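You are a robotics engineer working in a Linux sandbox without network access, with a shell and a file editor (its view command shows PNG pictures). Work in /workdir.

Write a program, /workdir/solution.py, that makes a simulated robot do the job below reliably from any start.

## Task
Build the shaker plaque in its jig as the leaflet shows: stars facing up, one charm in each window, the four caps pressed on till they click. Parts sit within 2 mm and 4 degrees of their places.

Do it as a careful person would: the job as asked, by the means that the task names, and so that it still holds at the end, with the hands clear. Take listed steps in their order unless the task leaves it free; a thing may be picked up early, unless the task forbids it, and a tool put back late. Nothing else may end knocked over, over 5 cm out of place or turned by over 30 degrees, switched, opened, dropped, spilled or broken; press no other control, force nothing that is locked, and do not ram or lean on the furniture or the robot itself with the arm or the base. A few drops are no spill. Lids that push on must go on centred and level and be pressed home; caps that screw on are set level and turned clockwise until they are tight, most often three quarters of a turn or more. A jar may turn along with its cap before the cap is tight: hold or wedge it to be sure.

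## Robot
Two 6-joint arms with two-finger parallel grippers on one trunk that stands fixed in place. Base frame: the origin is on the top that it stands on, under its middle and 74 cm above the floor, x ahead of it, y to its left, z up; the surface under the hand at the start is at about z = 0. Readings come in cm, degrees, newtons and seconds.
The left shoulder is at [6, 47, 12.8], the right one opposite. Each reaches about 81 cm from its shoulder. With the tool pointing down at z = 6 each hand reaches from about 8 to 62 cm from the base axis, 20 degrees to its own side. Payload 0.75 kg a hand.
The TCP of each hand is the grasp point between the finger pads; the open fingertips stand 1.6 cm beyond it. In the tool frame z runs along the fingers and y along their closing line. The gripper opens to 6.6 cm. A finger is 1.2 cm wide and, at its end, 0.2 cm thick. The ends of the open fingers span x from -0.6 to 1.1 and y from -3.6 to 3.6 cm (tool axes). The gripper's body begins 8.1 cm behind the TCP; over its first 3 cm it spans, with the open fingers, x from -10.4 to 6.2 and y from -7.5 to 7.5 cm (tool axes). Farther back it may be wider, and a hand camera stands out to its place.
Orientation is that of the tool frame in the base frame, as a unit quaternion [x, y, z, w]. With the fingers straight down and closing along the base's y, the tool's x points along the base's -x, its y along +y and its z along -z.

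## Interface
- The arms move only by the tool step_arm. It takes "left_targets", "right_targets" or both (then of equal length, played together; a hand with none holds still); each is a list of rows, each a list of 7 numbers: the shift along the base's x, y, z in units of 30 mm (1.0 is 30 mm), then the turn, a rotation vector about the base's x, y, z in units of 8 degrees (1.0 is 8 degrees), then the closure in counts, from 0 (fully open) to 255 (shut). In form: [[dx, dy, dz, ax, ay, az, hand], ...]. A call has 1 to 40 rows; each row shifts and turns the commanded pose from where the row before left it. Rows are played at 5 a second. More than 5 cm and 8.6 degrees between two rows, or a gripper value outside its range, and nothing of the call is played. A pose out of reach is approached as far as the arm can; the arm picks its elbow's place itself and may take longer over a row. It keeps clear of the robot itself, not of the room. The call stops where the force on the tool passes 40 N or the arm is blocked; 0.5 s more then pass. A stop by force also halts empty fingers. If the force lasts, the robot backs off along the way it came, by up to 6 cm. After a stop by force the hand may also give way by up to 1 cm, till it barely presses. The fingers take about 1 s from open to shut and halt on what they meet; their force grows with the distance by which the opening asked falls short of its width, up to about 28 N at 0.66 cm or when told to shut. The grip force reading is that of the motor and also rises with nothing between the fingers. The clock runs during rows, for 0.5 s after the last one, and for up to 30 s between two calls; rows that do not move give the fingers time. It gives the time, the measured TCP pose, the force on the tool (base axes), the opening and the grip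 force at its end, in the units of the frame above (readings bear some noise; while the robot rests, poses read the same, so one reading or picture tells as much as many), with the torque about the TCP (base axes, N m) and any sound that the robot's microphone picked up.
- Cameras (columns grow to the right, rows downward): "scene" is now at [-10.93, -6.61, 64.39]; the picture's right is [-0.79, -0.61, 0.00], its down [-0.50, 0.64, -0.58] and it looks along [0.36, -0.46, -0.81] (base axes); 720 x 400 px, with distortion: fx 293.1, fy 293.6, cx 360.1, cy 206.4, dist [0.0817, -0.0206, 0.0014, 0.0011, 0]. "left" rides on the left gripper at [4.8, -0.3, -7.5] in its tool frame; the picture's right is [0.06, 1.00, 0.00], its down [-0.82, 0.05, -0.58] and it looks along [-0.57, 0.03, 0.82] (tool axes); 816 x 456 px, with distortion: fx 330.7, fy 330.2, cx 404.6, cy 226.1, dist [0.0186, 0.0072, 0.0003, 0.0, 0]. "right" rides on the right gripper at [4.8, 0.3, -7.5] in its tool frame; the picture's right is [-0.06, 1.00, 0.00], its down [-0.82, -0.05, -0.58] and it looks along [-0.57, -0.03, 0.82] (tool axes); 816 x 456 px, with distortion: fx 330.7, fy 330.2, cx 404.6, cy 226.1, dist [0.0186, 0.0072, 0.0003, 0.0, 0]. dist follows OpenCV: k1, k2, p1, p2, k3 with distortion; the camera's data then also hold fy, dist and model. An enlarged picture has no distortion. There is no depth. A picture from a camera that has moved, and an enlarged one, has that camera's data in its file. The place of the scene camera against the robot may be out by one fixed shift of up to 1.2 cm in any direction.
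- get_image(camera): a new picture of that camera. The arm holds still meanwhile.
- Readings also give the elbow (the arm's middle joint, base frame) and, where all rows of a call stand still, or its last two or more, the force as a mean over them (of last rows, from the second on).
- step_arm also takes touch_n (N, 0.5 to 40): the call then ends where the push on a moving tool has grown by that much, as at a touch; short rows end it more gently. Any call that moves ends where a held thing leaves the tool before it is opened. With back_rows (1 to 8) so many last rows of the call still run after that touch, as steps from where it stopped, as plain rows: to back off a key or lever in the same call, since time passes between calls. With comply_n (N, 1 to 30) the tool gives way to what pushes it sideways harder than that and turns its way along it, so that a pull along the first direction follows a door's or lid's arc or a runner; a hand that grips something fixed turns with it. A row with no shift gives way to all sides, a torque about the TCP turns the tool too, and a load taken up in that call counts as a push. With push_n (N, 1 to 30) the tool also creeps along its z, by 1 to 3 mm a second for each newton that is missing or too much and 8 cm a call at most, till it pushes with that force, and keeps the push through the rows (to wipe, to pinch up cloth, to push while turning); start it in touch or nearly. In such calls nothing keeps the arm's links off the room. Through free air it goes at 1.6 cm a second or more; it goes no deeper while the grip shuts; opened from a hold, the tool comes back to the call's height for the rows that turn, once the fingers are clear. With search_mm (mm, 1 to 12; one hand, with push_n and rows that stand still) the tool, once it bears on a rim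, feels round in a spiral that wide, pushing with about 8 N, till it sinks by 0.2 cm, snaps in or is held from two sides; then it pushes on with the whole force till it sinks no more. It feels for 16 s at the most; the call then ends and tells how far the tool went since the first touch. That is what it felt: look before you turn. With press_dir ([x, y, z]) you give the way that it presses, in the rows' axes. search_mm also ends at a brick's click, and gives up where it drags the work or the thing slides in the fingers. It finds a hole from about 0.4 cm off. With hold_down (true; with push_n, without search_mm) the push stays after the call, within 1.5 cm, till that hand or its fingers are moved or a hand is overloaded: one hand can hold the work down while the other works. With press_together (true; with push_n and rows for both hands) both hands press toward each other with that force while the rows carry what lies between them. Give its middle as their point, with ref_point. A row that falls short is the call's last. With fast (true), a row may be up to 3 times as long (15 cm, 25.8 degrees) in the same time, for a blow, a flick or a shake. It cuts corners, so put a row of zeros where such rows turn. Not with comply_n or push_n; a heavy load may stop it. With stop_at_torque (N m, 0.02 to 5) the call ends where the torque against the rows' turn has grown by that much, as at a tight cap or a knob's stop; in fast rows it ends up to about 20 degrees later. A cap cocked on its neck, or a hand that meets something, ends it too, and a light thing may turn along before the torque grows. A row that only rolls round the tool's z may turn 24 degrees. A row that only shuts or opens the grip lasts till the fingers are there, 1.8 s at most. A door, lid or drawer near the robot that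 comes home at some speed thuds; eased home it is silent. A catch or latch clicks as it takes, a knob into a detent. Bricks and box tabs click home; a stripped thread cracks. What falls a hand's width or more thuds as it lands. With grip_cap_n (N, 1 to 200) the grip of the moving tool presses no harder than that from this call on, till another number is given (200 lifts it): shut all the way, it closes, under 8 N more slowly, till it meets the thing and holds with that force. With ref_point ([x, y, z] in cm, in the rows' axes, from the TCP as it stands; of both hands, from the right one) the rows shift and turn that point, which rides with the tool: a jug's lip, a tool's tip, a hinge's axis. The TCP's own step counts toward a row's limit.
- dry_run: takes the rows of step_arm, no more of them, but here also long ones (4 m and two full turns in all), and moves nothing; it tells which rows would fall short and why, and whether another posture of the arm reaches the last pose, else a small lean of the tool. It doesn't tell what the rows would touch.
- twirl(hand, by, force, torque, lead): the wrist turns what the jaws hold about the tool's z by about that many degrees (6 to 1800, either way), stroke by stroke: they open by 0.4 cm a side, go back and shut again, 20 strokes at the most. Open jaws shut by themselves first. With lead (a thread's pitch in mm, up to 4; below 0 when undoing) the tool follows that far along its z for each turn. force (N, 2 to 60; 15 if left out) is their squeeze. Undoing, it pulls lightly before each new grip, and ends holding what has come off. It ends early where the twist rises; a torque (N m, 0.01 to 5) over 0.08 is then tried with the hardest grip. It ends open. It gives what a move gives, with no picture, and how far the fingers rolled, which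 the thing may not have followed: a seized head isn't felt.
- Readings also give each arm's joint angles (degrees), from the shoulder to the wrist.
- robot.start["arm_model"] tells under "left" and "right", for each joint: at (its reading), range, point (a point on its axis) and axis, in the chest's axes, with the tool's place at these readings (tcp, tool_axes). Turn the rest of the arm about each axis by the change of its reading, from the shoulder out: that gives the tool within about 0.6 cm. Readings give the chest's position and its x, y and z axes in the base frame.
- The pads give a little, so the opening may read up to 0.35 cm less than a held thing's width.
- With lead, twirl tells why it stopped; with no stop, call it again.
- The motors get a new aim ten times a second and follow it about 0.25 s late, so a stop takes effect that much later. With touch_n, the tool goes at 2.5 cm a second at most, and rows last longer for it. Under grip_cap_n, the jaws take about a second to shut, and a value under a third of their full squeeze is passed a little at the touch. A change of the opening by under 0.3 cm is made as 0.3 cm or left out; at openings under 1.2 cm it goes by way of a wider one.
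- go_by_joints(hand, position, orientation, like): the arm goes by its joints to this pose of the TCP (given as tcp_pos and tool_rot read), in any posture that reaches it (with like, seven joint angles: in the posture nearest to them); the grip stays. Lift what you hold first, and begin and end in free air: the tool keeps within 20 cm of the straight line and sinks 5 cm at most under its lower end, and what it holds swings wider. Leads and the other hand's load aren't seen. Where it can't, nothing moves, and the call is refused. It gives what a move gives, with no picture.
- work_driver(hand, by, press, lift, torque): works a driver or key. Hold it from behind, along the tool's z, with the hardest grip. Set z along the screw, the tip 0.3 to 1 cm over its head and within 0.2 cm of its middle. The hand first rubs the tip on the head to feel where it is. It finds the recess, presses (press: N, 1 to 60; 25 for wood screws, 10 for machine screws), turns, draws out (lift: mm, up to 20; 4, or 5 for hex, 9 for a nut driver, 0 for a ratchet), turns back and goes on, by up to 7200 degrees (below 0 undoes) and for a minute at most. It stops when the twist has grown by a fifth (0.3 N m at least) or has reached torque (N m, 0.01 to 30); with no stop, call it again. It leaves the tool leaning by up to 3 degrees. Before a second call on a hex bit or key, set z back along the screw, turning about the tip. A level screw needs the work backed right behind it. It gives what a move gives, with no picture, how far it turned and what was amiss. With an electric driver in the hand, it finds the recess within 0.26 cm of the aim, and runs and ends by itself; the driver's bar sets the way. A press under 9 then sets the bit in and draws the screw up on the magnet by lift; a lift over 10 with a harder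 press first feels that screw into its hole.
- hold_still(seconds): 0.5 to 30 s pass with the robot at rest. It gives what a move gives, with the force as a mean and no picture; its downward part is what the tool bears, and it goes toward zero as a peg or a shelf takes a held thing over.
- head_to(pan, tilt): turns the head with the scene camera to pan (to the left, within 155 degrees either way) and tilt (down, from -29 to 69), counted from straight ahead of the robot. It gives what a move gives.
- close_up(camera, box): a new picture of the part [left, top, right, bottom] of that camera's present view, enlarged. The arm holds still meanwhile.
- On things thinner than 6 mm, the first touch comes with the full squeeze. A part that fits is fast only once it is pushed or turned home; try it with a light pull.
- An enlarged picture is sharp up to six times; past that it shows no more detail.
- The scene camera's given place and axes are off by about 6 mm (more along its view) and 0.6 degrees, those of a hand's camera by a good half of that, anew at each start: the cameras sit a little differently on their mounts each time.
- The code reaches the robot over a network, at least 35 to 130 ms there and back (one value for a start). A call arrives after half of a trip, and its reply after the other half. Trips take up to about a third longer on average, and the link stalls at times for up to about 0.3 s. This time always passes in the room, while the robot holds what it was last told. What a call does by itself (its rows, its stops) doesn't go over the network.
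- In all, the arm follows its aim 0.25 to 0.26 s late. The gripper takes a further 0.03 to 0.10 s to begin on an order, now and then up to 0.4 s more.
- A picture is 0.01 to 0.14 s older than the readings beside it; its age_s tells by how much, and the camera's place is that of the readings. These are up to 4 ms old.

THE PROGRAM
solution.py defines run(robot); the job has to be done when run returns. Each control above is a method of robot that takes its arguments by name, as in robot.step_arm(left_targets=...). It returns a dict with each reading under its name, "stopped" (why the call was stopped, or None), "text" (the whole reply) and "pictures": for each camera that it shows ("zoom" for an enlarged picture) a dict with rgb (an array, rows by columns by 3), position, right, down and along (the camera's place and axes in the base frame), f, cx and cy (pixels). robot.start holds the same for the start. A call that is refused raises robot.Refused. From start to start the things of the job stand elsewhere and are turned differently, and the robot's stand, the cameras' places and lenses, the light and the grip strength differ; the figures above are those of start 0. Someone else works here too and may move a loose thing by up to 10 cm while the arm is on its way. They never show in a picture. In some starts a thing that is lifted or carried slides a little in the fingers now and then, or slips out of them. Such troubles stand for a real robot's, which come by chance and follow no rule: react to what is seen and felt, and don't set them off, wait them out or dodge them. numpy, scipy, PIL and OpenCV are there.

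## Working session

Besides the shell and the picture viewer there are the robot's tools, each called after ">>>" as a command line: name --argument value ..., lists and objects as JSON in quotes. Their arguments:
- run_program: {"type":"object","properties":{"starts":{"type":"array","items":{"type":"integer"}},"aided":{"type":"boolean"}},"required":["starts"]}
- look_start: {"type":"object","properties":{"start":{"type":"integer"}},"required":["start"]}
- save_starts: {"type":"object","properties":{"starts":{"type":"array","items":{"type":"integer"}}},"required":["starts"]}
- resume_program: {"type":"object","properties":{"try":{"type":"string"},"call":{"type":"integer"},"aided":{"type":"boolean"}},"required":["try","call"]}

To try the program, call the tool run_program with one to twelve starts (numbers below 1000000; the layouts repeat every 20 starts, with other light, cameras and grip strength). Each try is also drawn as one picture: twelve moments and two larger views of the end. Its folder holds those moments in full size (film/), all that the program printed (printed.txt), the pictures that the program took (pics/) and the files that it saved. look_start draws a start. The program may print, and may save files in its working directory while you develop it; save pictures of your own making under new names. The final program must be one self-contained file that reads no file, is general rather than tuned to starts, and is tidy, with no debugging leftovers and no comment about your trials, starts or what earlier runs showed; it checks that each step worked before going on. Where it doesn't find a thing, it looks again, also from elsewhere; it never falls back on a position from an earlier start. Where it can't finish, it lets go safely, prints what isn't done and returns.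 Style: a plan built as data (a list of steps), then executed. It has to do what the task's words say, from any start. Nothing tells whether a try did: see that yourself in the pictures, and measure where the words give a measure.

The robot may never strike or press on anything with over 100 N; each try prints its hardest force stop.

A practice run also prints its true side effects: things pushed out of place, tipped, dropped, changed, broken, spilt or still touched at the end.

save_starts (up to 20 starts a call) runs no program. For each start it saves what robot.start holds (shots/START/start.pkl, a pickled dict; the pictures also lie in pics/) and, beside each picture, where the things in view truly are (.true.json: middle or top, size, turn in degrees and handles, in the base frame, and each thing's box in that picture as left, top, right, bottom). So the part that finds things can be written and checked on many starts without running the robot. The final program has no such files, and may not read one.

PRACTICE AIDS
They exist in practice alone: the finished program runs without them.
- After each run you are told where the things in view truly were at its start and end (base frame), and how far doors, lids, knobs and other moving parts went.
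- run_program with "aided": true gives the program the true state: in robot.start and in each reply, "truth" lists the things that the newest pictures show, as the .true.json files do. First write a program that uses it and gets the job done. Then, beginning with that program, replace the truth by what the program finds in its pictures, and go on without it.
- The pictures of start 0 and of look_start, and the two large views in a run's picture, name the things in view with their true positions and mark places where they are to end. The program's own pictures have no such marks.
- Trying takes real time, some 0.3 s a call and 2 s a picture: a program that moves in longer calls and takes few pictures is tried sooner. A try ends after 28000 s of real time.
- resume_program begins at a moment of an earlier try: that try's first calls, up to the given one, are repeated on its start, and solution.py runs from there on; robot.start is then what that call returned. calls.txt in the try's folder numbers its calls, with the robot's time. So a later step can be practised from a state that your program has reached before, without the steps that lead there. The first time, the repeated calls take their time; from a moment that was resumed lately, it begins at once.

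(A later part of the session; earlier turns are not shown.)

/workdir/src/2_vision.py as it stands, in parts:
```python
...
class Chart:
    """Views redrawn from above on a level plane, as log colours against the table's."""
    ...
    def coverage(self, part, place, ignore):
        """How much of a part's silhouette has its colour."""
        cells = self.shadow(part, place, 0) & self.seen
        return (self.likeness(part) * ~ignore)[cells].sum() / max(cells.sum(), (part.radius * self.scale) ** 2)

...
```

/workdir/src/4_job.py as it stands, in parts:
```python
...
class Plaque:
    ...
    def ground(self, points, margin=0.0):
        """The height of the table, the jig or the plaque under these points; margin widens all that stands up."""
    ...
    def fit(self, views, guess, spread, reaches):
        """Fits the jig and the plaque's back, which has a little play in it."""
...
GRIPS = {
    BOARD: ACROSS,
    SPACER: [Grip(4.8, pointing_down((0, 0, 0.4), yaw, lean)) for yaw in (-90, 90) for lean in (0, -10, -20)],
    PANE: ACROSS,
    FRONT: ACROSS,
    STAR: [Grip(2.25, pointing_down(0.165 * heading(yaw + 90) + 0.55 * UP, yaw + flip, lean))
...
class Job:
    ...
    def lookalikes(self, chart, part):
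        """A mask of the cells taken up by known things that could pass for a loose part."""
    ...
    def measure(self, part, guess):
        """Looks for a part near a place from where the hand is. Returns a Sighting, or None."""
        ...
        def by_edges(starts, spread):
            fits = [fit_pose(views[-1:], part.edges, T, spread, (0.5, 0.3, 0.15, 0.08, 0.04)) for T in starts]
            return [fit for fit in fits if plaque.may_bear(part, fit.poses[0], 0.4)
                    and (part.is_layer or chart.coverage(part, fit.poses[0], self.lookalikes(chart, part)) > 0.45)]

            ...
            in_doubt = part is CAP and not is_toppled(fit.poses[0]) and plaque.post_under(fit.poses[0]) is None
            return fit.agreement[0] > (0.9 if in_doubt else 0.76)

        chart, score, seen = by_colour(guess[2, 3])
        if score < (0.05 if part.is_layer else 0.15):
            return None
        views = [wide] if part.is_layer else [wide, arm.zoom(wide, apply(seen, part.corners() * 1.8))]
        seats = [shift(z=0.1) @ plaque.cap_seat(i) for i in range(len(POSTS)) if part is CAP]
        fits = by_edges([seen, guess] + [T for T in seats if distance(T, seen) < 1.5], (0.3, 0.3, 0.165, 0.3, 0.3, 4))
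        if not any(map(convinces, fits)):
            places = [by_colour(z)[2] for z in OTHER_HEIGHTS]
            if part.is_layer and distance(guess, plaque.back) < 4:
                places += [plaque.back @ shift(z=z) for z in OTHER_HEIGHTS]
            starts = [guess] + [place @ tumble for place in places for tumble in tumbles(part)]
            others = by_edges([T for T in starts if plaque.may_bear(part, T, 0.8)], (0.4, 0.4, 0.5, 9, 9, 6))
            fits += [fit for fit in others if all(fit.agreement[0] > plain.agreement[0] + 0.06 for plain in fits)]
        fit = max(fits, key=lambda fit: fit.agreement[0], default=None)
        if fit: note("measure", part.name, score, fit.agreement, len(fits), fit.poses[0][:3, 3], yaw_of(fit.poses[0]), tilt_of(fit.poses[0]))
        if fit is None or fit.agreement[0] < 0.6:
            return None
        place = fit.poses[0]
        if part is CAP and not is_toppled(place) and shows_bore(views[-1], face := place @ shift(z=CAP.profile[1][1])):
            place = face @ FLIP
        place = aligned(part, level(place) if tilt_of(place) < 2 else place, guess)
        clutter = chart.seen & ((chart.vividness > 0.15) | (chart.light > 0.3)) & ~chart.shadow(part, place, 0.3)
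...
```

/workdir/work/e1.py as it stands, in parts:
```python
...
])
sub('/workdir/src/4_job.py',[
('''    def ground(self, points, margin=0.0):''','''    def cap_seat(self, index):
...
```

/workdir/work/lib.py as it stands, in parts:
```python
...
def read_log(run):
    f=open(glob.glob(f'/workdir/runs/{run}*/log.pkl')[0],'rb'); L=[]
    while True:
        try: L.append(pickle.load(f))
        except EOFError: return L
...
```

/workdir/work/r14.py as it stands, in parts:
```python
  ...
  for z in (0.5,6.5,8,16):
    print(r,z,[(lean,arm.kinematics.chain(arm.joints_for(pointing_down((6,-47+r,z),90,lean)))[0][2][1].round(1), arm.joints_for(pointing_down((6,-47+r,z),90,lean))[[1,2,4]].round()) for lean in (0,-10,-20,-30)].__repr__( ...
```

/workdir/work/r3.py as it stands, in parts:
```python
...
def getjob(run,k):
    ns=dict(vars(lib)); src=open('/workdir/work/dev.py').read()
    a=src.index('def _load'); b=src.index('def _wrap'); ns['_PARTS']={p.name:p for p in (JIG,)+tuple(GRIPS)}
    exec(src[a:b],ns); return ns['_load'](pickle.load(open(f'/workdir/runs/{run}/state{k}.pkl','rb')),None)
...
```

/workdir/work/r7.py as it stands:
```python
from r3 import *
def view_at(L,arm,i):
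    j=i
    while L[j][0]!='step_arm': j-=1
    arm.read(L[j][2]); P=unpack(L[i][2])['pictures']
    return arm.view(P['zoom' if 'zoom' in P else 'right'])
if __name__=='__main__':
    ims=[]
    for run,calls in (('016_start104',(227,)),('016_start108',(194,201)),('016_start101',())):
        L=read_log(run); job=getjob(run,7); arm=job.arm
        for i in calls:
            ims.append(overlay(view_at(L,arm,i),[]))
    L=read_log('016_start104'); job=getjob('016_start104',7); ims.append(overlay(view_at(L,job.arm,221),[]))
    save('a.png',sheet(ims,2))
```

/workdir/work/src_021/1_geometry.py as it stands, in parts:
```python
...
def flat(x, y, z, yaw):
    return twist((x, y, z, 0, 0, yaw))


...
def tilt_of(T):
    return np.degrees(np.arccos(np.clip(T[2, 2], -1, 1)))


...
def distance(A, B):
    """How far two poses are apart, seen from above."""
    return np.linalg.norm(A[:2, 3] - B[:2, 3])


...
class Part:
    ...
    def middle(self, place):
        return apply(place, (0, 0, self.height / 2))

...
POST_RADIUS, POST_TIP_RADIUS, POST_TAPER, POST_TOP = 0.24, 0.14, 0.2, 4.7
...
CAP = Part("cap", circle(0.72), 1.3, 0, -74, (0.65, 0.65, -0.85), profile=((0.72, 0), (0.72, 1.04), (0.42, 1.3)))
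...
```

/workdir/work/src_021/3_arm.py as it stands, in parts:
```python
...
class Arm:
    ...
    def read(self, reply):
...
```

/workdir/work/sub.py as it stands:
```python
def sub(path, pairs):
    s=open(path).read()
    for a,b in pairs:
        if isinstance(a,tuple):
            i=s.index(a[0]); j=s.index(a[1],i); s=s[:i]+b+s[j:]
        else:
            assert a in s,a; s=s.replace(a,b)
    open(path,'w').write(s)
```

```bash
cd /workdir/work && cat > e2.py <<'EOF'
from sub import sub
sub('/workdir/src/4_job.py',[
('''        fits = by_edges([seen, guess] + [T for T in seats if distance(T, seen) < 1.5], (0.3, 0.3, 0.165, 0.3, 0.3, 4))
        if not any(map(convinces, fits)):
''','''        plain = by_edges([seen, guess] + [T for T in seats if distance(T, seen) < 1.5], (0.3, 0.3, 0.165, 0.3, 0.3, 4))
        fits = list(filter(convinces, plain))
        if not fits:
'''),
('''            fits += [fit for fit in others if all(fit.agreement[0] > plain.agreement[0] + 0.06 for plain in fits)]
''','''            fits = plain + [fit for fit in others if all(fit.agreement[0] > p.agreement[0] + 0.06 for p in plain)]
'''),
])
EOF
python e2.py; cat > q10.py <<'EOF'
from r7 import *
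import time,sys
_cov=Chart.coverage
for run in sys.argv[1:]:
    L=read_log(run); N=open(f'/workdir/runs/{run}/notes.txt').read().splitlines()
    prev=None
    for l in N:
        w=l.split()
        if '=====' in l:
            k=int(w[3]); f=f'{k}_{w[0]}'
            job=getjob(run,f if os.path.exists(f'/workdir/runs/{run}/state{f}.pkl') else k); arm=job.arm; prev=None
        if 'shut' in l or 'spot' in l: prev=None
        m=re.match(r'(\d+) \d+s measure (cap|star charm|heart charm|disc charm) ([\d.-]+) \[([\d. ]+)\] \d+ \[(.*?)\] (\S+) (\S+)',l)
        if not m or (m[2]!='cap' and int(m[1])%3): continue
        part={p.name:p for p in GRIPS}[m[2]]; i=int(m[1]); p=np.array(m[5].split(),float)
        g=prev if prev is not None and part is CAP else flat(p[0],p[1],job.plaque.ground(p[None])[0] if part is CAP else p[2],float(m[6]))
        if g[2,3]==POST_TOP: g[2,3]=4.15
        wv=view_at(L,arm,i-1); z=view_at(L,arm,i); arm.look=lambda: wv; arm.zoom=lambda *a: z
        t=time.time(); s=job.measure(part,g); t=time.time()-t
        tr=L[i-1][2].get('truth') or L[i][2].get('truth'); tr=tr['things'] if isinstance(tr,dict) else tr
        c=[x for x in tr if (m[2] if part is not CAP else 'press cap') in x['name']]
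        q=part.middle(s.place) if s else p
        c=min(c,key=lambda x:np.hypot(*(np.array(x['centre'][:2])-q[:2]))) if c else None
        tt=c and c.get('tilt',0); d=c and np.array(c['centre'])-q
        cov=s and s.chart.coverage(part,s.place,job.lookalikes(s.chart,part))
        ok=s and abs(tilt_of(s.place)-tt)<15 and abs(d[2])<0.35 and np.hypot(*d[:2])<2
        print('ok ' if ok else 'BAD' if s else 'none',run,i,part.name[:5],'old',m[3],m[4],m[7],'| new',s and f'cov {cov:.2f} tilt {tilt_of(s.place):.0f}','truth',tt,d,f'{t:.1f}s',flush=True)
        prev=s.place if s and prev is None else None
EOF
(python q10.py 022_start1004 022_start1018 022_start1012 022_start25 019_start1004 019_start1001 > q10a.txt 2>&1 &) ; timeout 570 python q10.py 022_start1007 022_start1006 019_start1007 019_start1012 018_start1005 018_start1020 > q10b.txt 2>&1; cat q10a.txt q10b.txt | cut -d' ' -f1 | sort | uniq -c; cat q10a.txt q10b.txt | grep -v "^ok" | awk '$1=="BAD" || $6>0.29' | cut -c1-140; cat q10a.txt q10b.txt | grep "^ok" | grep -o "cov [0-9.]*" | sort | head -8 | tr '\n' ' '
```

```text
     96 BAD
     49 none
    207 ok
BAD 022_start1012 775 cap old 0.70 0.64 90.00 | new cov 0.62 tilt 177 truth 118 [0.44 0.71 0.32] 1.5s
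BAD 022_start1012 779 cap old 0.68 0.67 133.25 | new cov 0.51 tilt 133 truth 118 [ 0.35  1.   -0.24] 1.5s
BAD 022_start1012 786 cap old 0.56 0.66 174.51 | new cov 0.72 tilt 174 truth 118 [0.4  0.67 0.41] 1.4s
BAD 022_start1012 790 cap old 0.66 0.68 174.42 | new cov 0.77 tilt 174 truth 118 [0.37 0.69 0.35] 1.4s
BAD 022_start1007 102 star  old 0.93 0.99 0.02 | new cov 0.76 tilt 0 truth 0 [-0.94  1.91 -0.1 ] 0.1s
BAD 022_start1007 132 heart old 0.94 0.97 0.09 | new cov 0.94 tilt 0 truth 0 [-1.04  2.01  0.02] 0.1s
BAD 022_start1007 156 heart old 0.87 0.95 0.10 | new cov 0.86 tilt 0 truth 0 [-1.01  2.05 -0.01] 0.1s
BAD 022_start1007 186 disc  old 0.93 1. 0.02 | new cov 0.98 tilt 0 truth 0 [-1.02  1.95  0.  ] 0.0s
BAD 022_start1007 262 cap old 0.90 1. 0.06 | new cov 0.87 tilt 0 truth 0 [-0.98  1.98 -0.  ] 0.1s
BAD 022_start1007 266 cap old 0.88 1. 0.08 | new cov 0.87 tilt 0 truth 0 [-0.93  1.98  0.01] 0.1s
BAD 022_start1007 288 cap old 0.72 0.92 85.52 | new cov 0.75 tilt 87 truth 90 [-1.23  1.99  0.44] 3.0s
BAD 022_start1007 292 cap old 0.71 0.94 89.52 | new cov 0.75 tilt 87 truth 90 [-1.21  2.11  0.39] 0.1s
BAD 022_start1007 299 cap old 0.63 0.97 90.23 | new cov 0.70 tilt 90 truth 90 [-1.11  1.94 -0.01] 2.7s
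BAD 022_start1007 303 cap old 0.70 1. 89.97 | new cov 0.72 tilt 90 truth 90 [-1.11  1.98 -0.01] 0.1s
BAD 022_start1007 322 cap old 0.87 0.99 0.04 | new cov 0.86 tilt 0 truth 0 [-1.04  1.98 -0.07] 0.1s
BAD 022_start1007 326 cap old 0.86 1. 0.06 | new cov 0.84 tilt 0 truth 0 [-1.    1.97 -0.06] 0.1s
BAD 022_start1007 354 cap old 0.70 0.93 0.19 | new cov 0.69 tilt 0 truth 0 [-0.99  2.05 -0.12] 0.1s
BAD 022_start1007 368 cap old 0.94 0.98 0.07 | new cov 0.90 tilt 0 truth 0 [-0.97  1.96  0.01] 0.1s
BAD 022_start1007 372 cap old 0.90 0.99 0.07 | new cov 0.86 tilt 0 truth 0 [-0.96  1.95  0.02] 0.1s
BAD 022_start1007 398 cap old 0.85 0.96 90.68 | new cov 0.85 tilt 91 truth 90 [-0.96  1.94 -0.11] 2.2s
BAD 022_start1007 402 cap old 0.61 1. 90.63 | new cov 0.78 tilt 91 truth 90 [-0.97  1.85 -0.02] 0.1s
BAD 022_start1007 423 cap old 0.90 0.99 90.15 | new cov 0.87 tilt 90 truth 89 [-1.01  1.98 -0.17] 1.5s
BAD 022_start1007 427 cap old 0.40 0.92 90.36 | new cov 0.85 tilt 90 truth 89 [-0.87  1.99 -0.05] 0.1s
BAD 022_start1007 434 cap old 0.87 0.99 90.14 | new cov 0.87 tilt 90 truth 89 [-1.02  1.99 -0.12] 1.4s
BAD 022_start1007 438 cap old 0.40 0.93 90.33 | new cov 0.83 tilt 90 truth 89 [-0.89  1.98 -0.04] 0.1s
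BAD 022_start1007 445 cap old 0.87 0.99 90.15 | new cov 0.86 tilt 90 truth 89 [-1.03  1.98 -0.12] 1.4s
BAD 022_start1007 449 cap old 0.40 0.92 90.32 | new cov 0.80 tilt 90 truth 89 [-0.9   1.98 -0.03] 0.1s
BAD 022_start1007 456 cap old 0.87 0.99 90.12 | new cov 0.87 tilt 90 truth 89 [-1.02  2.01 -0.13] 1.4s
BAD 022_start1007 460 cap old 0.43 0.87 89.99 | new cov 0.81 tilt 90 truth 89 [-0.89  1.99 -0.05] 0.1s
BAD 022_start1007 482 cap old 0.93 0.99 0.05 | new cov 0.86 tilt 0 truth 0 [-1.    1.98 -0.08] 0.1s
BAD 022_start1007 486 cap old 0.86 1. 0.06 | new cov 0.84 tilt 0 truth 0 [-0.98  1.99 -0.07] 0.1s
BAD 022_start1007 516 cap old 0.76 0.9 0.13 | new cov 0.73 tilt 0 truth 0 [-1.02  2.   -0.11] 0.1s
BAD 022_start1007 530 cap old 0.90 1. 0.05 | new cov 0.87 tilt 0 truth 0 [-1.02  1.94 -0.07] 0.1s
BAD 022_start1007 534 cap old 0.87 0.99 0.06 | new cov 0.84 tilt 0 truth 0 [-0.97  1.96 -0.07] 0.1s
BAD 022_start1007 557 cap old 0.77 1. 91.07 | new cov 0.90 tilt 91 truth 90 [-1.12  1.97 -0.04] 1.9s
BAD 022_start1007 561 cap old 0.67 1. 90.94 | new cov 0.76 tilt 91 truth 90 [-1.09  2.   -0.  ] 0.1s
BAD 022_start1007 583 cap old 0.87 0.88 86.00 | new cov 0.87 tilt 86 truth 90 [-1.02  1.98  0.01] 1.5s
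BAD 022_start1007 587 cap old 0.80 1. 90.17 | new cov 0.79 tilt 86 truth 90 [-1.02  2.02  0.12] 0.1s
BAD 022_start1007 607 cap old 0.89 0.98 0.06 | new cov 0.86 tilt 0 truth 0 [-1.04  1.93 -0.07] 0.1s
BAD 022_start1007 611 cap old 0.86 0.99 0.06 | new cov 0.84 tilt 0 truth 0 [-1.02  1.94 -0.08] 0.1s
BAD 022_start1007 676 cap old 0.69 0.93 0.10 | new cov 0.66 tilt 0 truth 0 [-1.04  2.06 -0.1 ] 0.1s
BAD 022_start1007 690 cap old 0.92 1. 0.06 | new cov 0.88 tilt 0 truth 0 [-1.    1.94 -0.02] 0.1s
BAD 022_start1007 694 cap old 0.88 1. 0.04 | new cov 0.86 tilt 0 truth 0 [-0.92  1.94 -0.01] 0.1s
BAD 022_start1007 741 cap old 0.48 0.78 133.97 | new cov 0.93 tilt 140 truth 19 [-2.27 -1.72  6.59] 1.0s
BAD 022_start1007 745 cap old 0.71 0.86 100.97 | new cov 0.75 tilt 90 truth 41 [-1.13 -0.47  1.85] 1.1s
BAD 022_start1007 768 cap old 0.58 0.57 88.55 | new cov 1.00 tilt 141 truth 41 [-10.5   -9.36   6.35] 1.2s
BAD 022_start1007 774 cap old 0.48 0.73 175.08 | new cov 0.91 tilt 133 truth 29 [-5.7  -5.81  4.94] 1.3s
BAD 022_start1007 778 cap old 0.68 0.9 136.34 | new cov 0.99 tilt 89 truth 41 [-2.71 -1.15  1.84] 1.3s
BAD 022_start1007 801 cap old 0.58 0.63 143.19 | new cov 1.00 tilt 143 truth 41 [-8.84 -9.33  5.72] 1.1s
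BAD 022_start1007 825 cap old 0.48 0.77 137.81 | new cov 0.91 tilt 137 truth 29 [-5.39 -5.49  4.84] 1.2s
BAD 022_start1007 829 cap old 0.68 0.83 95.17 | new cov 0.91 tilt 142 truth 41 [-0.92 -1.27  1.15] 1.3s
BAD 022_start1007 854 cap old 0.49 0.75 141.26 | new cov 0.95 tilt 142 truth 28 [-5.24 -5.26  4.8 ] 1.3s
BAD 022_start1007 858 cap old 0.65 0.92 92.79 | new cov 0.93 tilt 142 truth 41 [-1.12 -1.44  1.28] 1.3s
BAD 022_start1007 882 cap old 0.49 0.32 0.01 | new cov 1.00 tilt 142 truth 41 [-7.92 -9.82  5.09] 1.1s
BAD 022_start1007 888 cap old 0.49 0.75 140.37 | new cov 0.97 tilt 175 truth 28 [-5.54 -5.9   5.36] 1.2s
BAD 022_start1007 892 cap old 0.63 0.84 140.37 | new cov 0.94 tilt 178 truth 41 [-0.92 -1.56  1.34] 1.2s
BAD 022_start1007 915 cap old 0.87 0.98 0.05 | new cov 0.85 tilt 0 truth 0 [-1.    1.98 -0.06] 0.1s
BAD 022_start1007 919 cap old 0.86 1. 0.06 | new cov 0.84 tilt 0 truth 0 [-0.98  2.   -0.07] 0.1s
BAD 022_start1007 947 cap old 0.71 0.93 0.06 | new cov 0.69 tilt 0 truth 0 [-1.04  2.02 -0.11] 0.1s
BAD 019_start1007 102 star  old 0.95 1. 0.02 | new cov 0.78 tilt 0 truth 0 [-0.94  1.9  -0.03] 0.1s
BAD 019_start1007 129 heart old 0.95 0.98 0.07 | new cov 0.94 tilt 0 truth 0 [-1.06  2.    0.01] 0.1s
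BAD 019_start1007 156 heart old 0.85 0.97 0.10 | new cov 0.84 tilt 0 truth 0 [-1.12  2.05  0.02] 0.1s
BAD 019_start1007 261 cap old 0.89 1. 0.05 | new cov 0.86 tilt 0 truth 0 [-0.99  2.   -0.01] 0.1s
BAD 019_start1007 265 cap old 0.88 1. 0.05 | new cov 0.85 tilt 0 truth 0 [-0.99  2.   -0.01] 0.1s
BAD 019_start1007 287 cap old 0.72 0.94 95.20 | new cov 0.75 tilt 90 truth 90 [-1.09  2.15  0.  ] 2.8s
BAD 019_start1007 291 cap old 0.72 0.87 95.20 | new cov 0.73 tilt 90 truth 90 [-1.13  2.24 -0.11] 0.1s
BAD 019_start1007 311 cap old 0.86 0.97 0.03 | new cov 0.87 tilt 0 truth 0 [-1.01  1.96 -0.03] 0.1s
BAD 019_start1007 315 cap old 0.87 1. 0.04 | new cov 0.83 tilt 0 truth 0 [-0.99  1.98 -0.03] 0.1s
BAD 019_start1007 343 cap old 0.67 0.94 0.06 | new cov 0.69 tilt 0 truth 0 [-1.07  2.04 -0.09] 0.1s
BAD 019_start1007 347 cap old 0.94 0.99 0.04 | new cov 0.90 tilt 0 truth 0 [-0.99  1.96 -0.  ] 0.1s
BAD 019_start1007 351 cap old 0.90 1. 0.04 | new cov 0.87 tilt 0 truth 0 [-0.98  2.   -0.  ] 0.1s
BAD 019_start1007 377 cap old 0.85 0.79 0.01 | new cov 0.79 tilt 90 truth 90 [-1.08  2.02 -0.02] 1.5s
BAD 019_start1007 381 cap old 0.84 0.98 90.97 | new cov 0.78 tilt 90 truth 90 [-1.05  2.   -0.01] 0.1s
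BAD 019_start1007 388 cap old 0.82 0.99 91.45 | new cov 0.81 tilt 90 truth 90 [-1.08  2.   -0.03] 1.5s
BAD 019_start1007 392 cap old 0.85 0.99 91.39 | new cov 0.85 tilt 90 truth 90 [-1.03  2.   -0.04] 0.1s
BAD 019_start1007 412 cap old 0.87 1. 0.03 | new cov 0.86 tilt 0 truth 0 [-1.  2. -0.] 0.1s
BAD 019_start1007 416 cap old 0.87 0.99 0.03 | new cov 0.84 tilt 0 truth 0 [-0.96  1.98 -0.02] 0.1s
BAD 019_start1007 446 cap old 0.73 0.91 0.06 | new cov 0.73 tilt 0 truth 0 [-1.06  2.03 -0.12] 0.1s
BAD 019_start1007 460 cap old 0.89 1. 0.06 | new cov 0.89 tilt 0 truth 0 [-1.02  1.95  0.  ] 0.1s
BAD 019_start1007 464 cap old 0.88 1. 0.07 | new cov 0.85 tilt 0 truth 0 [-1.01  1.95  0.  ] 0.1s
BAD 019_start1007 487 cap old 0.74 0.97 88.70 | new cov 0.88 tilt 89 truth 88 [-0.95  1.94 -0.09] 2.6s
BAD 019_start1007 491 cap old 0.75 0.92 88.71 | new cov 0.86 tilt 89 truth 88 [-1.06  1.97  0.02] 0.1s
BAD 019_start1007 510 cap old 0.87 0.99 0.03 | new cov 0.88 tilt 0 truth 0 [-1.06  2.   -0.02] 0.1s
BAD 019_start1007 514 cap old 0.86 1. 0.07 | new cov 0.84 tilt 0 truth 0 [-1.06  2.04 -0.02] 0.1s
BAD 019_start1007 546 cap old 0.71 0.93 0.11 | new cov 0.67 tilt 0 truth 0 [-1.05  2.03 -0.1 ] 0.1s
BAD 019_start1007 561 cap old 0.91 0.97 0.05 | new cov 0.88 tilt 0 truth 0 [-1.    2.   -0.01] 0.1s
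BAD 019_start1007 565 cap old 0.87 1. 0.05 | new cov 0.87 tilt 0 truth 0 [-0.94  1.98 -0.01] 0.1s
BAD 019_start1007 590 cap old 0.73 1. 172.82 | new cov 0.97 tilt 180 truth 180 [-1.03  1.96 -0.01] 0.1s
BAD 019_start1007 601 cap old 0.77 0.97 163.47 | new cov 0.83 tilt 180 truth 180 [-1.01  1.93  0.02] 0.1s
BAD 019_start1007 612 cap old 0.83 0.99 165.88 | new cov 0.81 tilt 180 truth 180 [-1.02  1.93 -0.01] 0.1s
BAD 019_start1007 623 cap old 0.79 1. 166.88 | new cov 0.85 tilt 180 truth 180 [-0.99  1.93  0.01] 0.1s
BAD 019_start1007 634 cap old 0.80 0.99 164.50 | new cov 0.80 tilt 180 truth 180 [-1.02  1.94  0.  ] 0.1s
BAD 019_start1007 645 cap old 0.77 0.93 179.63 | new cov 0.92 tilt 180 truth 180 [-1.02  1.93  0.02] 0.1s
BAD 019_start1007 656 cap old 0.86 0.93 0.24 | new cov 0.91 tilt 180 truth 180 [-1.02  1.95  0.01] 0.1s
BAD 019_start1007 667 cap old 0.80 0.98 0.20 | new cov 0.85 tilt 180 truth 180 [-1.02  1.95  0.02] 0.1s
BAD 018_start1005 435 cap old 0.74 0.92 91.79 | new cov 0.84 tilt 99 truth 90 [-0.05  0.01  0.47] 1.4s
cov 0.49 cov 0.50 cov 0.59 cov 0.64 cov 0.66 cov 0.67 cov 0.68 cov 0.68 
```

```bash
cd /workdir/work && cat > q11.py <<'EOF'
import re,glob,numpy as np
R=[]
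for f in sorted(glob.glob('../runs/01[5-9]_*/notes.txt')+glob.glob('../runs/022*/notes.txt')):
    N=open(f).read().splitlines(); name=None
    for i,l in enumerate(N):
        if '=====' in l: name=l.split()[5] if len(l.split())>5 else None
        m=re.match(r'(\d+) \d+s entered (\S+) \[(.*?)\] \[(.*?)\]$',l)
        if m:
            g=np.array(m[3].split(),float); F=np.array(m[4].split(),float)
            R.append((name,float(m[2]),*g,*F))
            if float(m[2])>0.15: print(f.split('/')[2],name,l)
for n in sorted({r[0] for r in R}):
    A=np.array([r[1:] for r in R if r[0]==n and r[1]<0.15]); print(n,len(A),A.mean(0).round(2),A.std(0).round(2))
EOF
python q11.py; cd ..; cat runs/01[5-9]_*/notes.txt runs/022*/notes.txt | grep SETBACK | cut -d' ' -f3- | cut -c1-70 | sed 's/row [0-9]*/row N/' | sort | uniq -c | sort -rn | head -30
```

```text
clear 19 [-0.05 -0.07 -0.07 -0.4  -0.49  0.43 -0.03 -0.58 -0.76  0.37] [0.08 0.04 0.04 0.07 0.31 0.19 0.17 0.56 0.57 0.63]
spacer 25 [-0.03 -0.07 -0.06 -0.38 -0.44  0.4  -0.01 -0.58 -0.7   0.4 ] [0.06 0.05 0.04 0.06 0.17 0.17 0.13 0.76 0.7  0.65]
starry 26 [-0.04 -0.07 -0.05 -0.39 -0.48  0.44  0.01 -0.62 -0.64  0.54] [0.07 0.05 0.06 0.07 0.28 0.21 0.15 0.54 0.61 0.49]
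teal 19 [-0.01 -0.04 -0.04 -0.36 -0.39  0.41 -0.   -0.64 -0.84  0.51] [0.06 0.04 0.04 0.06 0.24 0.15 0.13 0.49 0.59 0.66]
     46 SETBACK the cap has moved
     40 SETBACK injected slip
     18 SETBACK in recover something is in the way of the hand
     10 SETBACK the cap did not go over the post
      9 SETBACK the left arm is in the way
      9 SETBACK the arm stopped: stopped in row N (right hand): the arm was bl
      9 SETBACK the arm did not get there
      8 SETBACK something is in the way of the hand
      6 SETBACK the fingers do not get down beside the heart charm
      6 SETBACK the disc charm is nowhere to be seen within reach
      5 SETBACK the heart charm is nowhere to be seen within reach
      5 SETBACK the hand camera does not make out the jig and the fingers
      5 SETBACK the cap is not where it should be
      5 SETBACK the arm cannot reach that far
      4 SETBACK the fingers did not take hold of the cap
      4 SETBACK the arm stopped: stopped in row N (right hand): the held thing
      3 SETBACK the fingers did not take hold of the disc charm
      3 SETBACK the arm stopped: stopped in row N (right hand): the force on t
      3 SETBACK the arm stopped: stopped in row N (right hand): the force on 
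      2 SETBACK the fingers do not get down beside the cap
      2 SETBACK the fingers did not take hold of the starry board
      2 SETBACK the arm stopped: stopped in row N (right hand): the held thin
      1 SETBACK the fingers did not take hold of the star charm
      1 SETBACK the fingers did not take hold of the heart charm
      1 SETBACK the disc charm is not where it should be
      1 SETBACK the disc charm is not in its window
      1 SETBACK the disc charm is no longer where it was
      1 SETBACK the disc charm does not hold steady in the fingers
      1 SETBACK the cap is out of reach
      1 SETBACK the cap is no longer where it was
```

```bash
cd /workdir && grep -H "placed" runs/018*/notes.txt runs/019*/notes.txt runs/022*/notes.txt | sed "s/np.float64//g; s/array//g; s/  */ /g; s/.notes.txt//; s/runs.//; s/, {'tilt'//" | cut -c1-110; cat work/q3.py
```

```text
018_start1005:135 234s placed [ 0.02 -0. 0.06 0.31 0.1 0.21] (([ 27.9, -19.1, 2.8]): 0})
018_start1005:170 294s placed [ 0.02 -0.02 0.03 0.26 0.1 0.05] (([ 27.9, -23.2, 2.8]): 0})
018_start1005:227 372s placed [-0.1 -0.05 -0.02 0.17 0.08 -0. ] (([ 27.8, -27.3, 2.8]): 0})
018_start1020:128 215s placed [-0.09 0.1 0.01 0.05 0.09 0.31] (([ 28. , -19.3, 2.8]): 0})
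018_start1020:180 315s placed [-0.33 -0.1 0.03 0.14 0.11 -0.89] (([ 27.6, -23.5, 2.8]): 0})
018_start1020:205 355s placed [ 0.08 0.1 0.04 0.16 0.11 -0.38] (([ 28. , -23.2, 2.8]): 0})
018_start1020:237 404s placed [ 0.03 -0.02 -0.05 0.2 0.1 -0. ] (([ 27.8, -27.4, 2.8]): 0})
018_start22:124 194s placed [ 0.17 -0.05 0.03 0.07 0.06 -0.02] (([ 27.9, -19.1, 2.8]): 0})
018_start22:149 233s placed [ 0.04 -0.01 0.02 0.11 0.04 0.64] (([ 27.8, -19. , 2.8]): 0})
018_start22:187 297s placed [ 0.04 -0.04 0.03 0.09 0.08 -0.05] (([ 27.9, -23.2, 2.8]): 0})
018_start22:226 360s placed [-0.12 -0.04 -0.04 0.09 0.06 -0. ] (([ 27.7, -27.3, 2.8]): 0})
018_start31:124 205s placed [-0.02 0.08 0.05 0.18 0.18 -0.63] (([ 27.9, -19.4, 2.8]): 0})
018_start31:154 249s placed [ 0.06 0.04 0.04 0.18 0.18 -0.56] (([ 27.8, -23.3, 2.8]): 0})
018_start31:186 303s placed [-0.13 -0.04 -0. 0.17 0.17 -0. ] (([ 27.7, -27.4, 2.8]): 0})
019_start1001:122 192s placed [ 0.02 0.07 0.01 0.06 0.12 -1.05] (([ 27.8, -19.4, 2.8]): 0})
019_start1001:158 256s placed [ 0.04 0.02 0.02 0.09 0.11 -0.36] (([ 27.8, -23.3, 2.8]): 0})
019_start1001:199 327s placed [ 0.02 0.02 -0.07 0.14 0.11 -0. ] (([ 27.8, -27.4, 2.8]): 0})
019_start1004:142 237s placed [ 0.01 0.17 0.04 0.04 0.04 -0.36] (([ 27.8, -19. , 2.8]): 0})
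019_start1004:163 269s placed [-0.02 0.17 0.05 0. 0.03 -0.12] (([ 27.8, -19. , 2.8]): 0})
019_start1004:182 300s placed [-0.05 0.15 0.06 0.02 0.03 -0.17] (([ 27.7, -19.1, 2.8]): 0})
019_start1004:205 334s placed [-0.04 0.15 0.04 0.04 0.02 -0.1 ] (([ 27.8, -19.1, 2.8]): 0})
019_start1004:246 402s placed [ 0.04 -0.07 0.05 0.05 0.05 0.33] (([ 27.9, -23.4, 2.8]): 0})
019_start1004:277 447s placed [-0.05 0.04 -0.05 0.03 -0.01 0. ] (([ 27.7, -27.4, 2.8]): 0})
019_start1007:125 200s placed [-0.03 0.02 0.09 0.08 0.11 -0.16] (([ 28. , -19.3, 2.8]): 0})
019_start1007:156 244s placed [-0.01 -0.02 0.03 0.05 0.1 -0.45] (([ 28. , -23.2, 2.8]): 0})
019_start1007:188 294s placed [ 0.07 0. 0.02 0.11 0.11 -0. ] (([ 28.1, -27.2, 2.8]): 0})
019_start1012:124 203s placed [ 0.06 0.12 0.04 -0.05 0.08 -0.02] (([ 33. , -19.2, 2.8]): 0})
019_start1012:155 247s placed [-0.08 0.06 0.03 -0.04 0.1 -0.37] (([ 32.7, -23.3, 2.8]): 0})
019_start1012:199 319s placed [-0.07 0.06 -0.06 0.04 0.07 -0. ] (([ 32.7, -27.3, 2.8]): 0})
019_start1018:125 218s placed [-0.02 -0.15 -0.06 0.12 0.16 -0.78] (([ 27.9, -19.2, 2.8]): 0})
022_start1004:136 227s placed [-0.06 -0.02 0.05 0.18 0.02 -0.5 ] (([ 27.8, -19.2, 2.8]): 0})
022_start1004:169 273s placed [-0.08 -0.04 0.04 0.14 0.02 0.13] (([ 27.8, -23.3, 2.8]): 0})
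022_start1004:203 326s placed [-0.15 -0.14 0.06 -3.73 0.6 0.02] (([ 27.8, -27.3, 2.8]): 0})
022_start1004:221 357s placed [-0.22 -0.17 0.18 -2.81 3.37 0.07] (([ 27.8, -27.3, 2.8]): 0})
022_start1004:238 386s placed [-0.11 -0.07 -0.06 0.22 0.02 -0. ] (([ 27.8, -27.3, 2.8]): 0})
022_start1006:127 210s placed [-0.03 0.02 0.06 0.07 0.11 -0.97] (([ 27.9, -19. , 2.8]): 0})
022_start1006:163 265s placed [-0.05 -0.07 0.05 0.1 0.11 0.42] (([ 27.9, -23.2, 2.8]): 0})
022_start1006:195 313s placed [ 0.02 -0.01 -0.04 0.15 0.12 -0. ] (([ 27.9, -27.1, 2.8]): 0})
022_start1007:124 193s placed [-0.02 -0.05 0.09 0.25 0.14 0.19] (([ 28.1, -19.4, 2.8]): 0})
022_start1007:156 240s placed [ 0.04 -0. 0.04 0.09 0.09 -0.19] (([ 28.1, -23.2, 2.8]): 0})
022_start1007:186 282s placed [ 0.05 0.06 0.02 0.15 0.1 -0. ] (([ 28.1, -27.2, 2.8]): 0})
022_start1012:153 247s placed [-0.06 0.07 0.03 -0.04 0.15 -0.26] (([ 33. , -19.1, 2.8]): 0})
022_start1012:185 297s placed [ 0. -0.08 0.03 0.03 0.15 -0.26] (([ 32.9, -23.2, 2.8]): 0})
022_start1012:226 365s placed [-0.05 0.05 -0.05 0.07 0.14 -0. ] (([ 32.9, -27.1, 2.8]): 0})
022_start1018:125 207s placed [-0.01 -0. 0.03 0.09 0.15 0.32] (([ 28.1, -19.1, 2.8]): 0})
022_start1018:163 270s placed [-0.02 0.02 0.02 0.1 0.14 -0.75] (([ 27.9, -23.1, 2.8]): 0})
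022_start1018:198 332s placed [-0.01 -0.1 -0.07 0.15 0.13 -0. ] (([ 27.7, -27.3, 2.8]): 0})
022_start25:127 204s placed [0.02 0. 0.03 0.12 0.02 0.52] (([ 28. , -19. , 2.8]): 0})
022_start25:170 275s placed [-0.04 -0.08 0.01 0.14 0.04 0.1 ] (([ 27.9, -23.2, 2.8]): 0})
022_start25:214 346s placed [ 0.05 0.19 -0.15 16.66 -2.95 0.42] (([ 27.9, -27.2, 2.8]): 0})
022_start25:238 385s placed [ 0. -0.05 -0.06 0.18 0.05 -0. ] (([ 27.9, -27.2, 2.8]): 0})
from lib import *
for run in sys.argv[1:]:
    L=read_log(run); last={}
    steps={int(l.split()[0]):' '.join(l.split()[3:7]) for l in open(f'/workdir/runs/{run}/notes.txt') if '=====' in l}
    for i,(n,k,r) in enumerate(L):
        if i in steps and i>100: print(i,steps[i])
        tr=r.get('truth')
        if not tr or i<100: continue
        tr=tr['things'] if isinstance(tr,dict) else tr
        out=[]
        for t in tr:
            if any(w in t['name'] for w in('charm','starry','spacer','plaque back')) and abs(t['centre'][0]-27.9)<0.6 and t['centre'][2]<3.0:
                c=tuple(t['centre'][:2])
                if last.get(t['name'])!=c: out.append((t['name'].split()[1],c)); last[t['name']]=c
        if out: print('   ',i,out)
```

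```bash
cd /workdir/work && sed -i 's/abs(t\[.centre.\]\[0\]-27.9)<0.6/abs(t["centre"][0]-27.9)<0.6 and -28<t["centre"][1]<-18/' q3.py && python q3.py 022_start1007 022_start25 | cut -c1-170 | head -90
```

```text
    100 [('backing', (28.0, -23.2)), ('spacer', (28.0, -23.2)), ('back', (28.0, -23.3))]
    120 [('star', (28.1, -19.4))]
124 6 put_in heart charm
    152 [('heart', (28.1, -23.2))]
156 7 put_in disc charm
    182 [('disc', (28.1, -27.2))]
186 8 lay clear pane
    218 [('backing', (28.0, -23.1)), ('spacer', (28.0, -23.1)), ('star', (28.1, -19.3)), ('disc', (28.1, -27.1)), ('back', (28.0, -23.2))]
    221 [('heart', (28.1, -23.1))]
225 9 lay teal front
258 10 cap_post 0 t
284 10 cap_post 0 t
295 10 cap_post 0 t
    308 [('star', (28.0, -19.3)), ('heart', (28.1, -23.2))]
    309 [('backing', (27.9, -23.3)), ('spacer', (27.9, -23.3)), ('star', (27.9, -19.5)), ('heart', (28.0, -23.3)), ('disc', (28.0, -27.2))]
    344 [('back', (27.9, -23.2))]
    360 [('heart', (27.9, -23.3))]
364 11 cap_post 1 t
389 11 cap_post 1 t
430 11 cap_post 1 t
441 11 cap_post 1 t
452 11 cap_post 1 t
    505 [('disc', (28.0, -27.3)), ('back', (27.9, -23.3))]
    509 [('backing', (27.8, -23.3)), ('spacer', (27.8, -23.3)), ('star', (27.8, -19.5)), ('disc', (27.9, -27.3))]
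    511 [('heart', (27.9, -23.4))]
    512 [('backing', (27.8, -23.4)), ('spacer', (27.8, -23.4))]
    523 [('backing', (27.8, -23.3)), ('spacer', (27.8, -23.3))]
    524 [('backing', (27.8, -23.4))]
    525 [('spacer', (27.8, -23.4))]
526 12 cap_post 2 t
    552 [('star', (27.9, -19.5))]
553 12 cap_post 2 t
    568 [('backing', (27.9, -23.3)), ('spacer', (27.9, -23.3)), ('heart', (27.9, -23.3)), ('disc', (28.0, -27.3))]
    569 [('backing', (27.8, -23.3)), ('spacer', (27.8, -23.3)), ('star', (27.8, -19.5)), ('disc', (27.9, -27.3))]
    682 [('disc', (27.9, -27.2)), ('back', (27.9, -23.2))]
    683 [('heart', (27.8, -23.3)), ('back', (27.8, -23.2))]
    684 [('star', (27.8, -19.4))]
686 13 cap_post 3 t
    711 [('back', (27.9, -23.2))]
    714 [('star', (27.8, -19.5)), ('disc', (27.8, -27.3)), ('back', (27.8, -23.3))]
730 13 cap_post 3 t
764 13 cap_post 3 t
797 13 cap_post 3 t
819 13 cap_post 3 t
848 13 cap_post 3 t
878 13 cap_post 3 t
    958 [('disc', (27.8, -27.2))]
    959 [('back', (27.8, -23.2))]
    100 [('backing', (28.0, -23.1)), ('spacer', (28.0, -23.1)), ('back', (28.0, -23.2))]
    123 [('star', (28.0, -19.0))]
127 6 put_in heart charm
    166 [('heart', (27.9, -23.2))]
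170 7 put_in disc charm
    210 [('disc', (27.9, -27.2))]
238 8 lay clear pane
275 9 lay teal front
308 10 cap_post 0 t
    340 [('backing', (28.0, -23.2)), ('spacer', (27.9, -23.2)), ('star', (28.0, -19.1)), ('heart', (27.9, -23.3)), ('disc', (27.9, -27.3)), ('back', (27.9, -23.3))]
    354 [('star', (27.9, -19.1))]
357 11 cap_post 1 t
403 11 cap_post 1 t
407 12 cap_post 2 t
    450 [('backing', (27.9, -23.2)), ('heart', (27.8, -23.3))]
    453 [('spacer', (27.9, -23.3)), ('disc', (27.8, -27.3))]
    454 [('spacer', (27.8, -23.3)), ('back', (27.8, -23.3))]
    456 [('spacer', (27.9, -23.3))]
    466 [('spacer', (27.8, -23.3))]
471 13 cap_post 3 t
    503 [('spacer', (27.9, -23.3))]
    504 [('spacer', (27.8, -23.3))]
    515 [('spacer', (27.9, -23.3)), ('back', (27.9, -23.3))]
    516 [('back', (27.8, -23.3))]
    517 [('spacer', (27.8, -23.3))]
```

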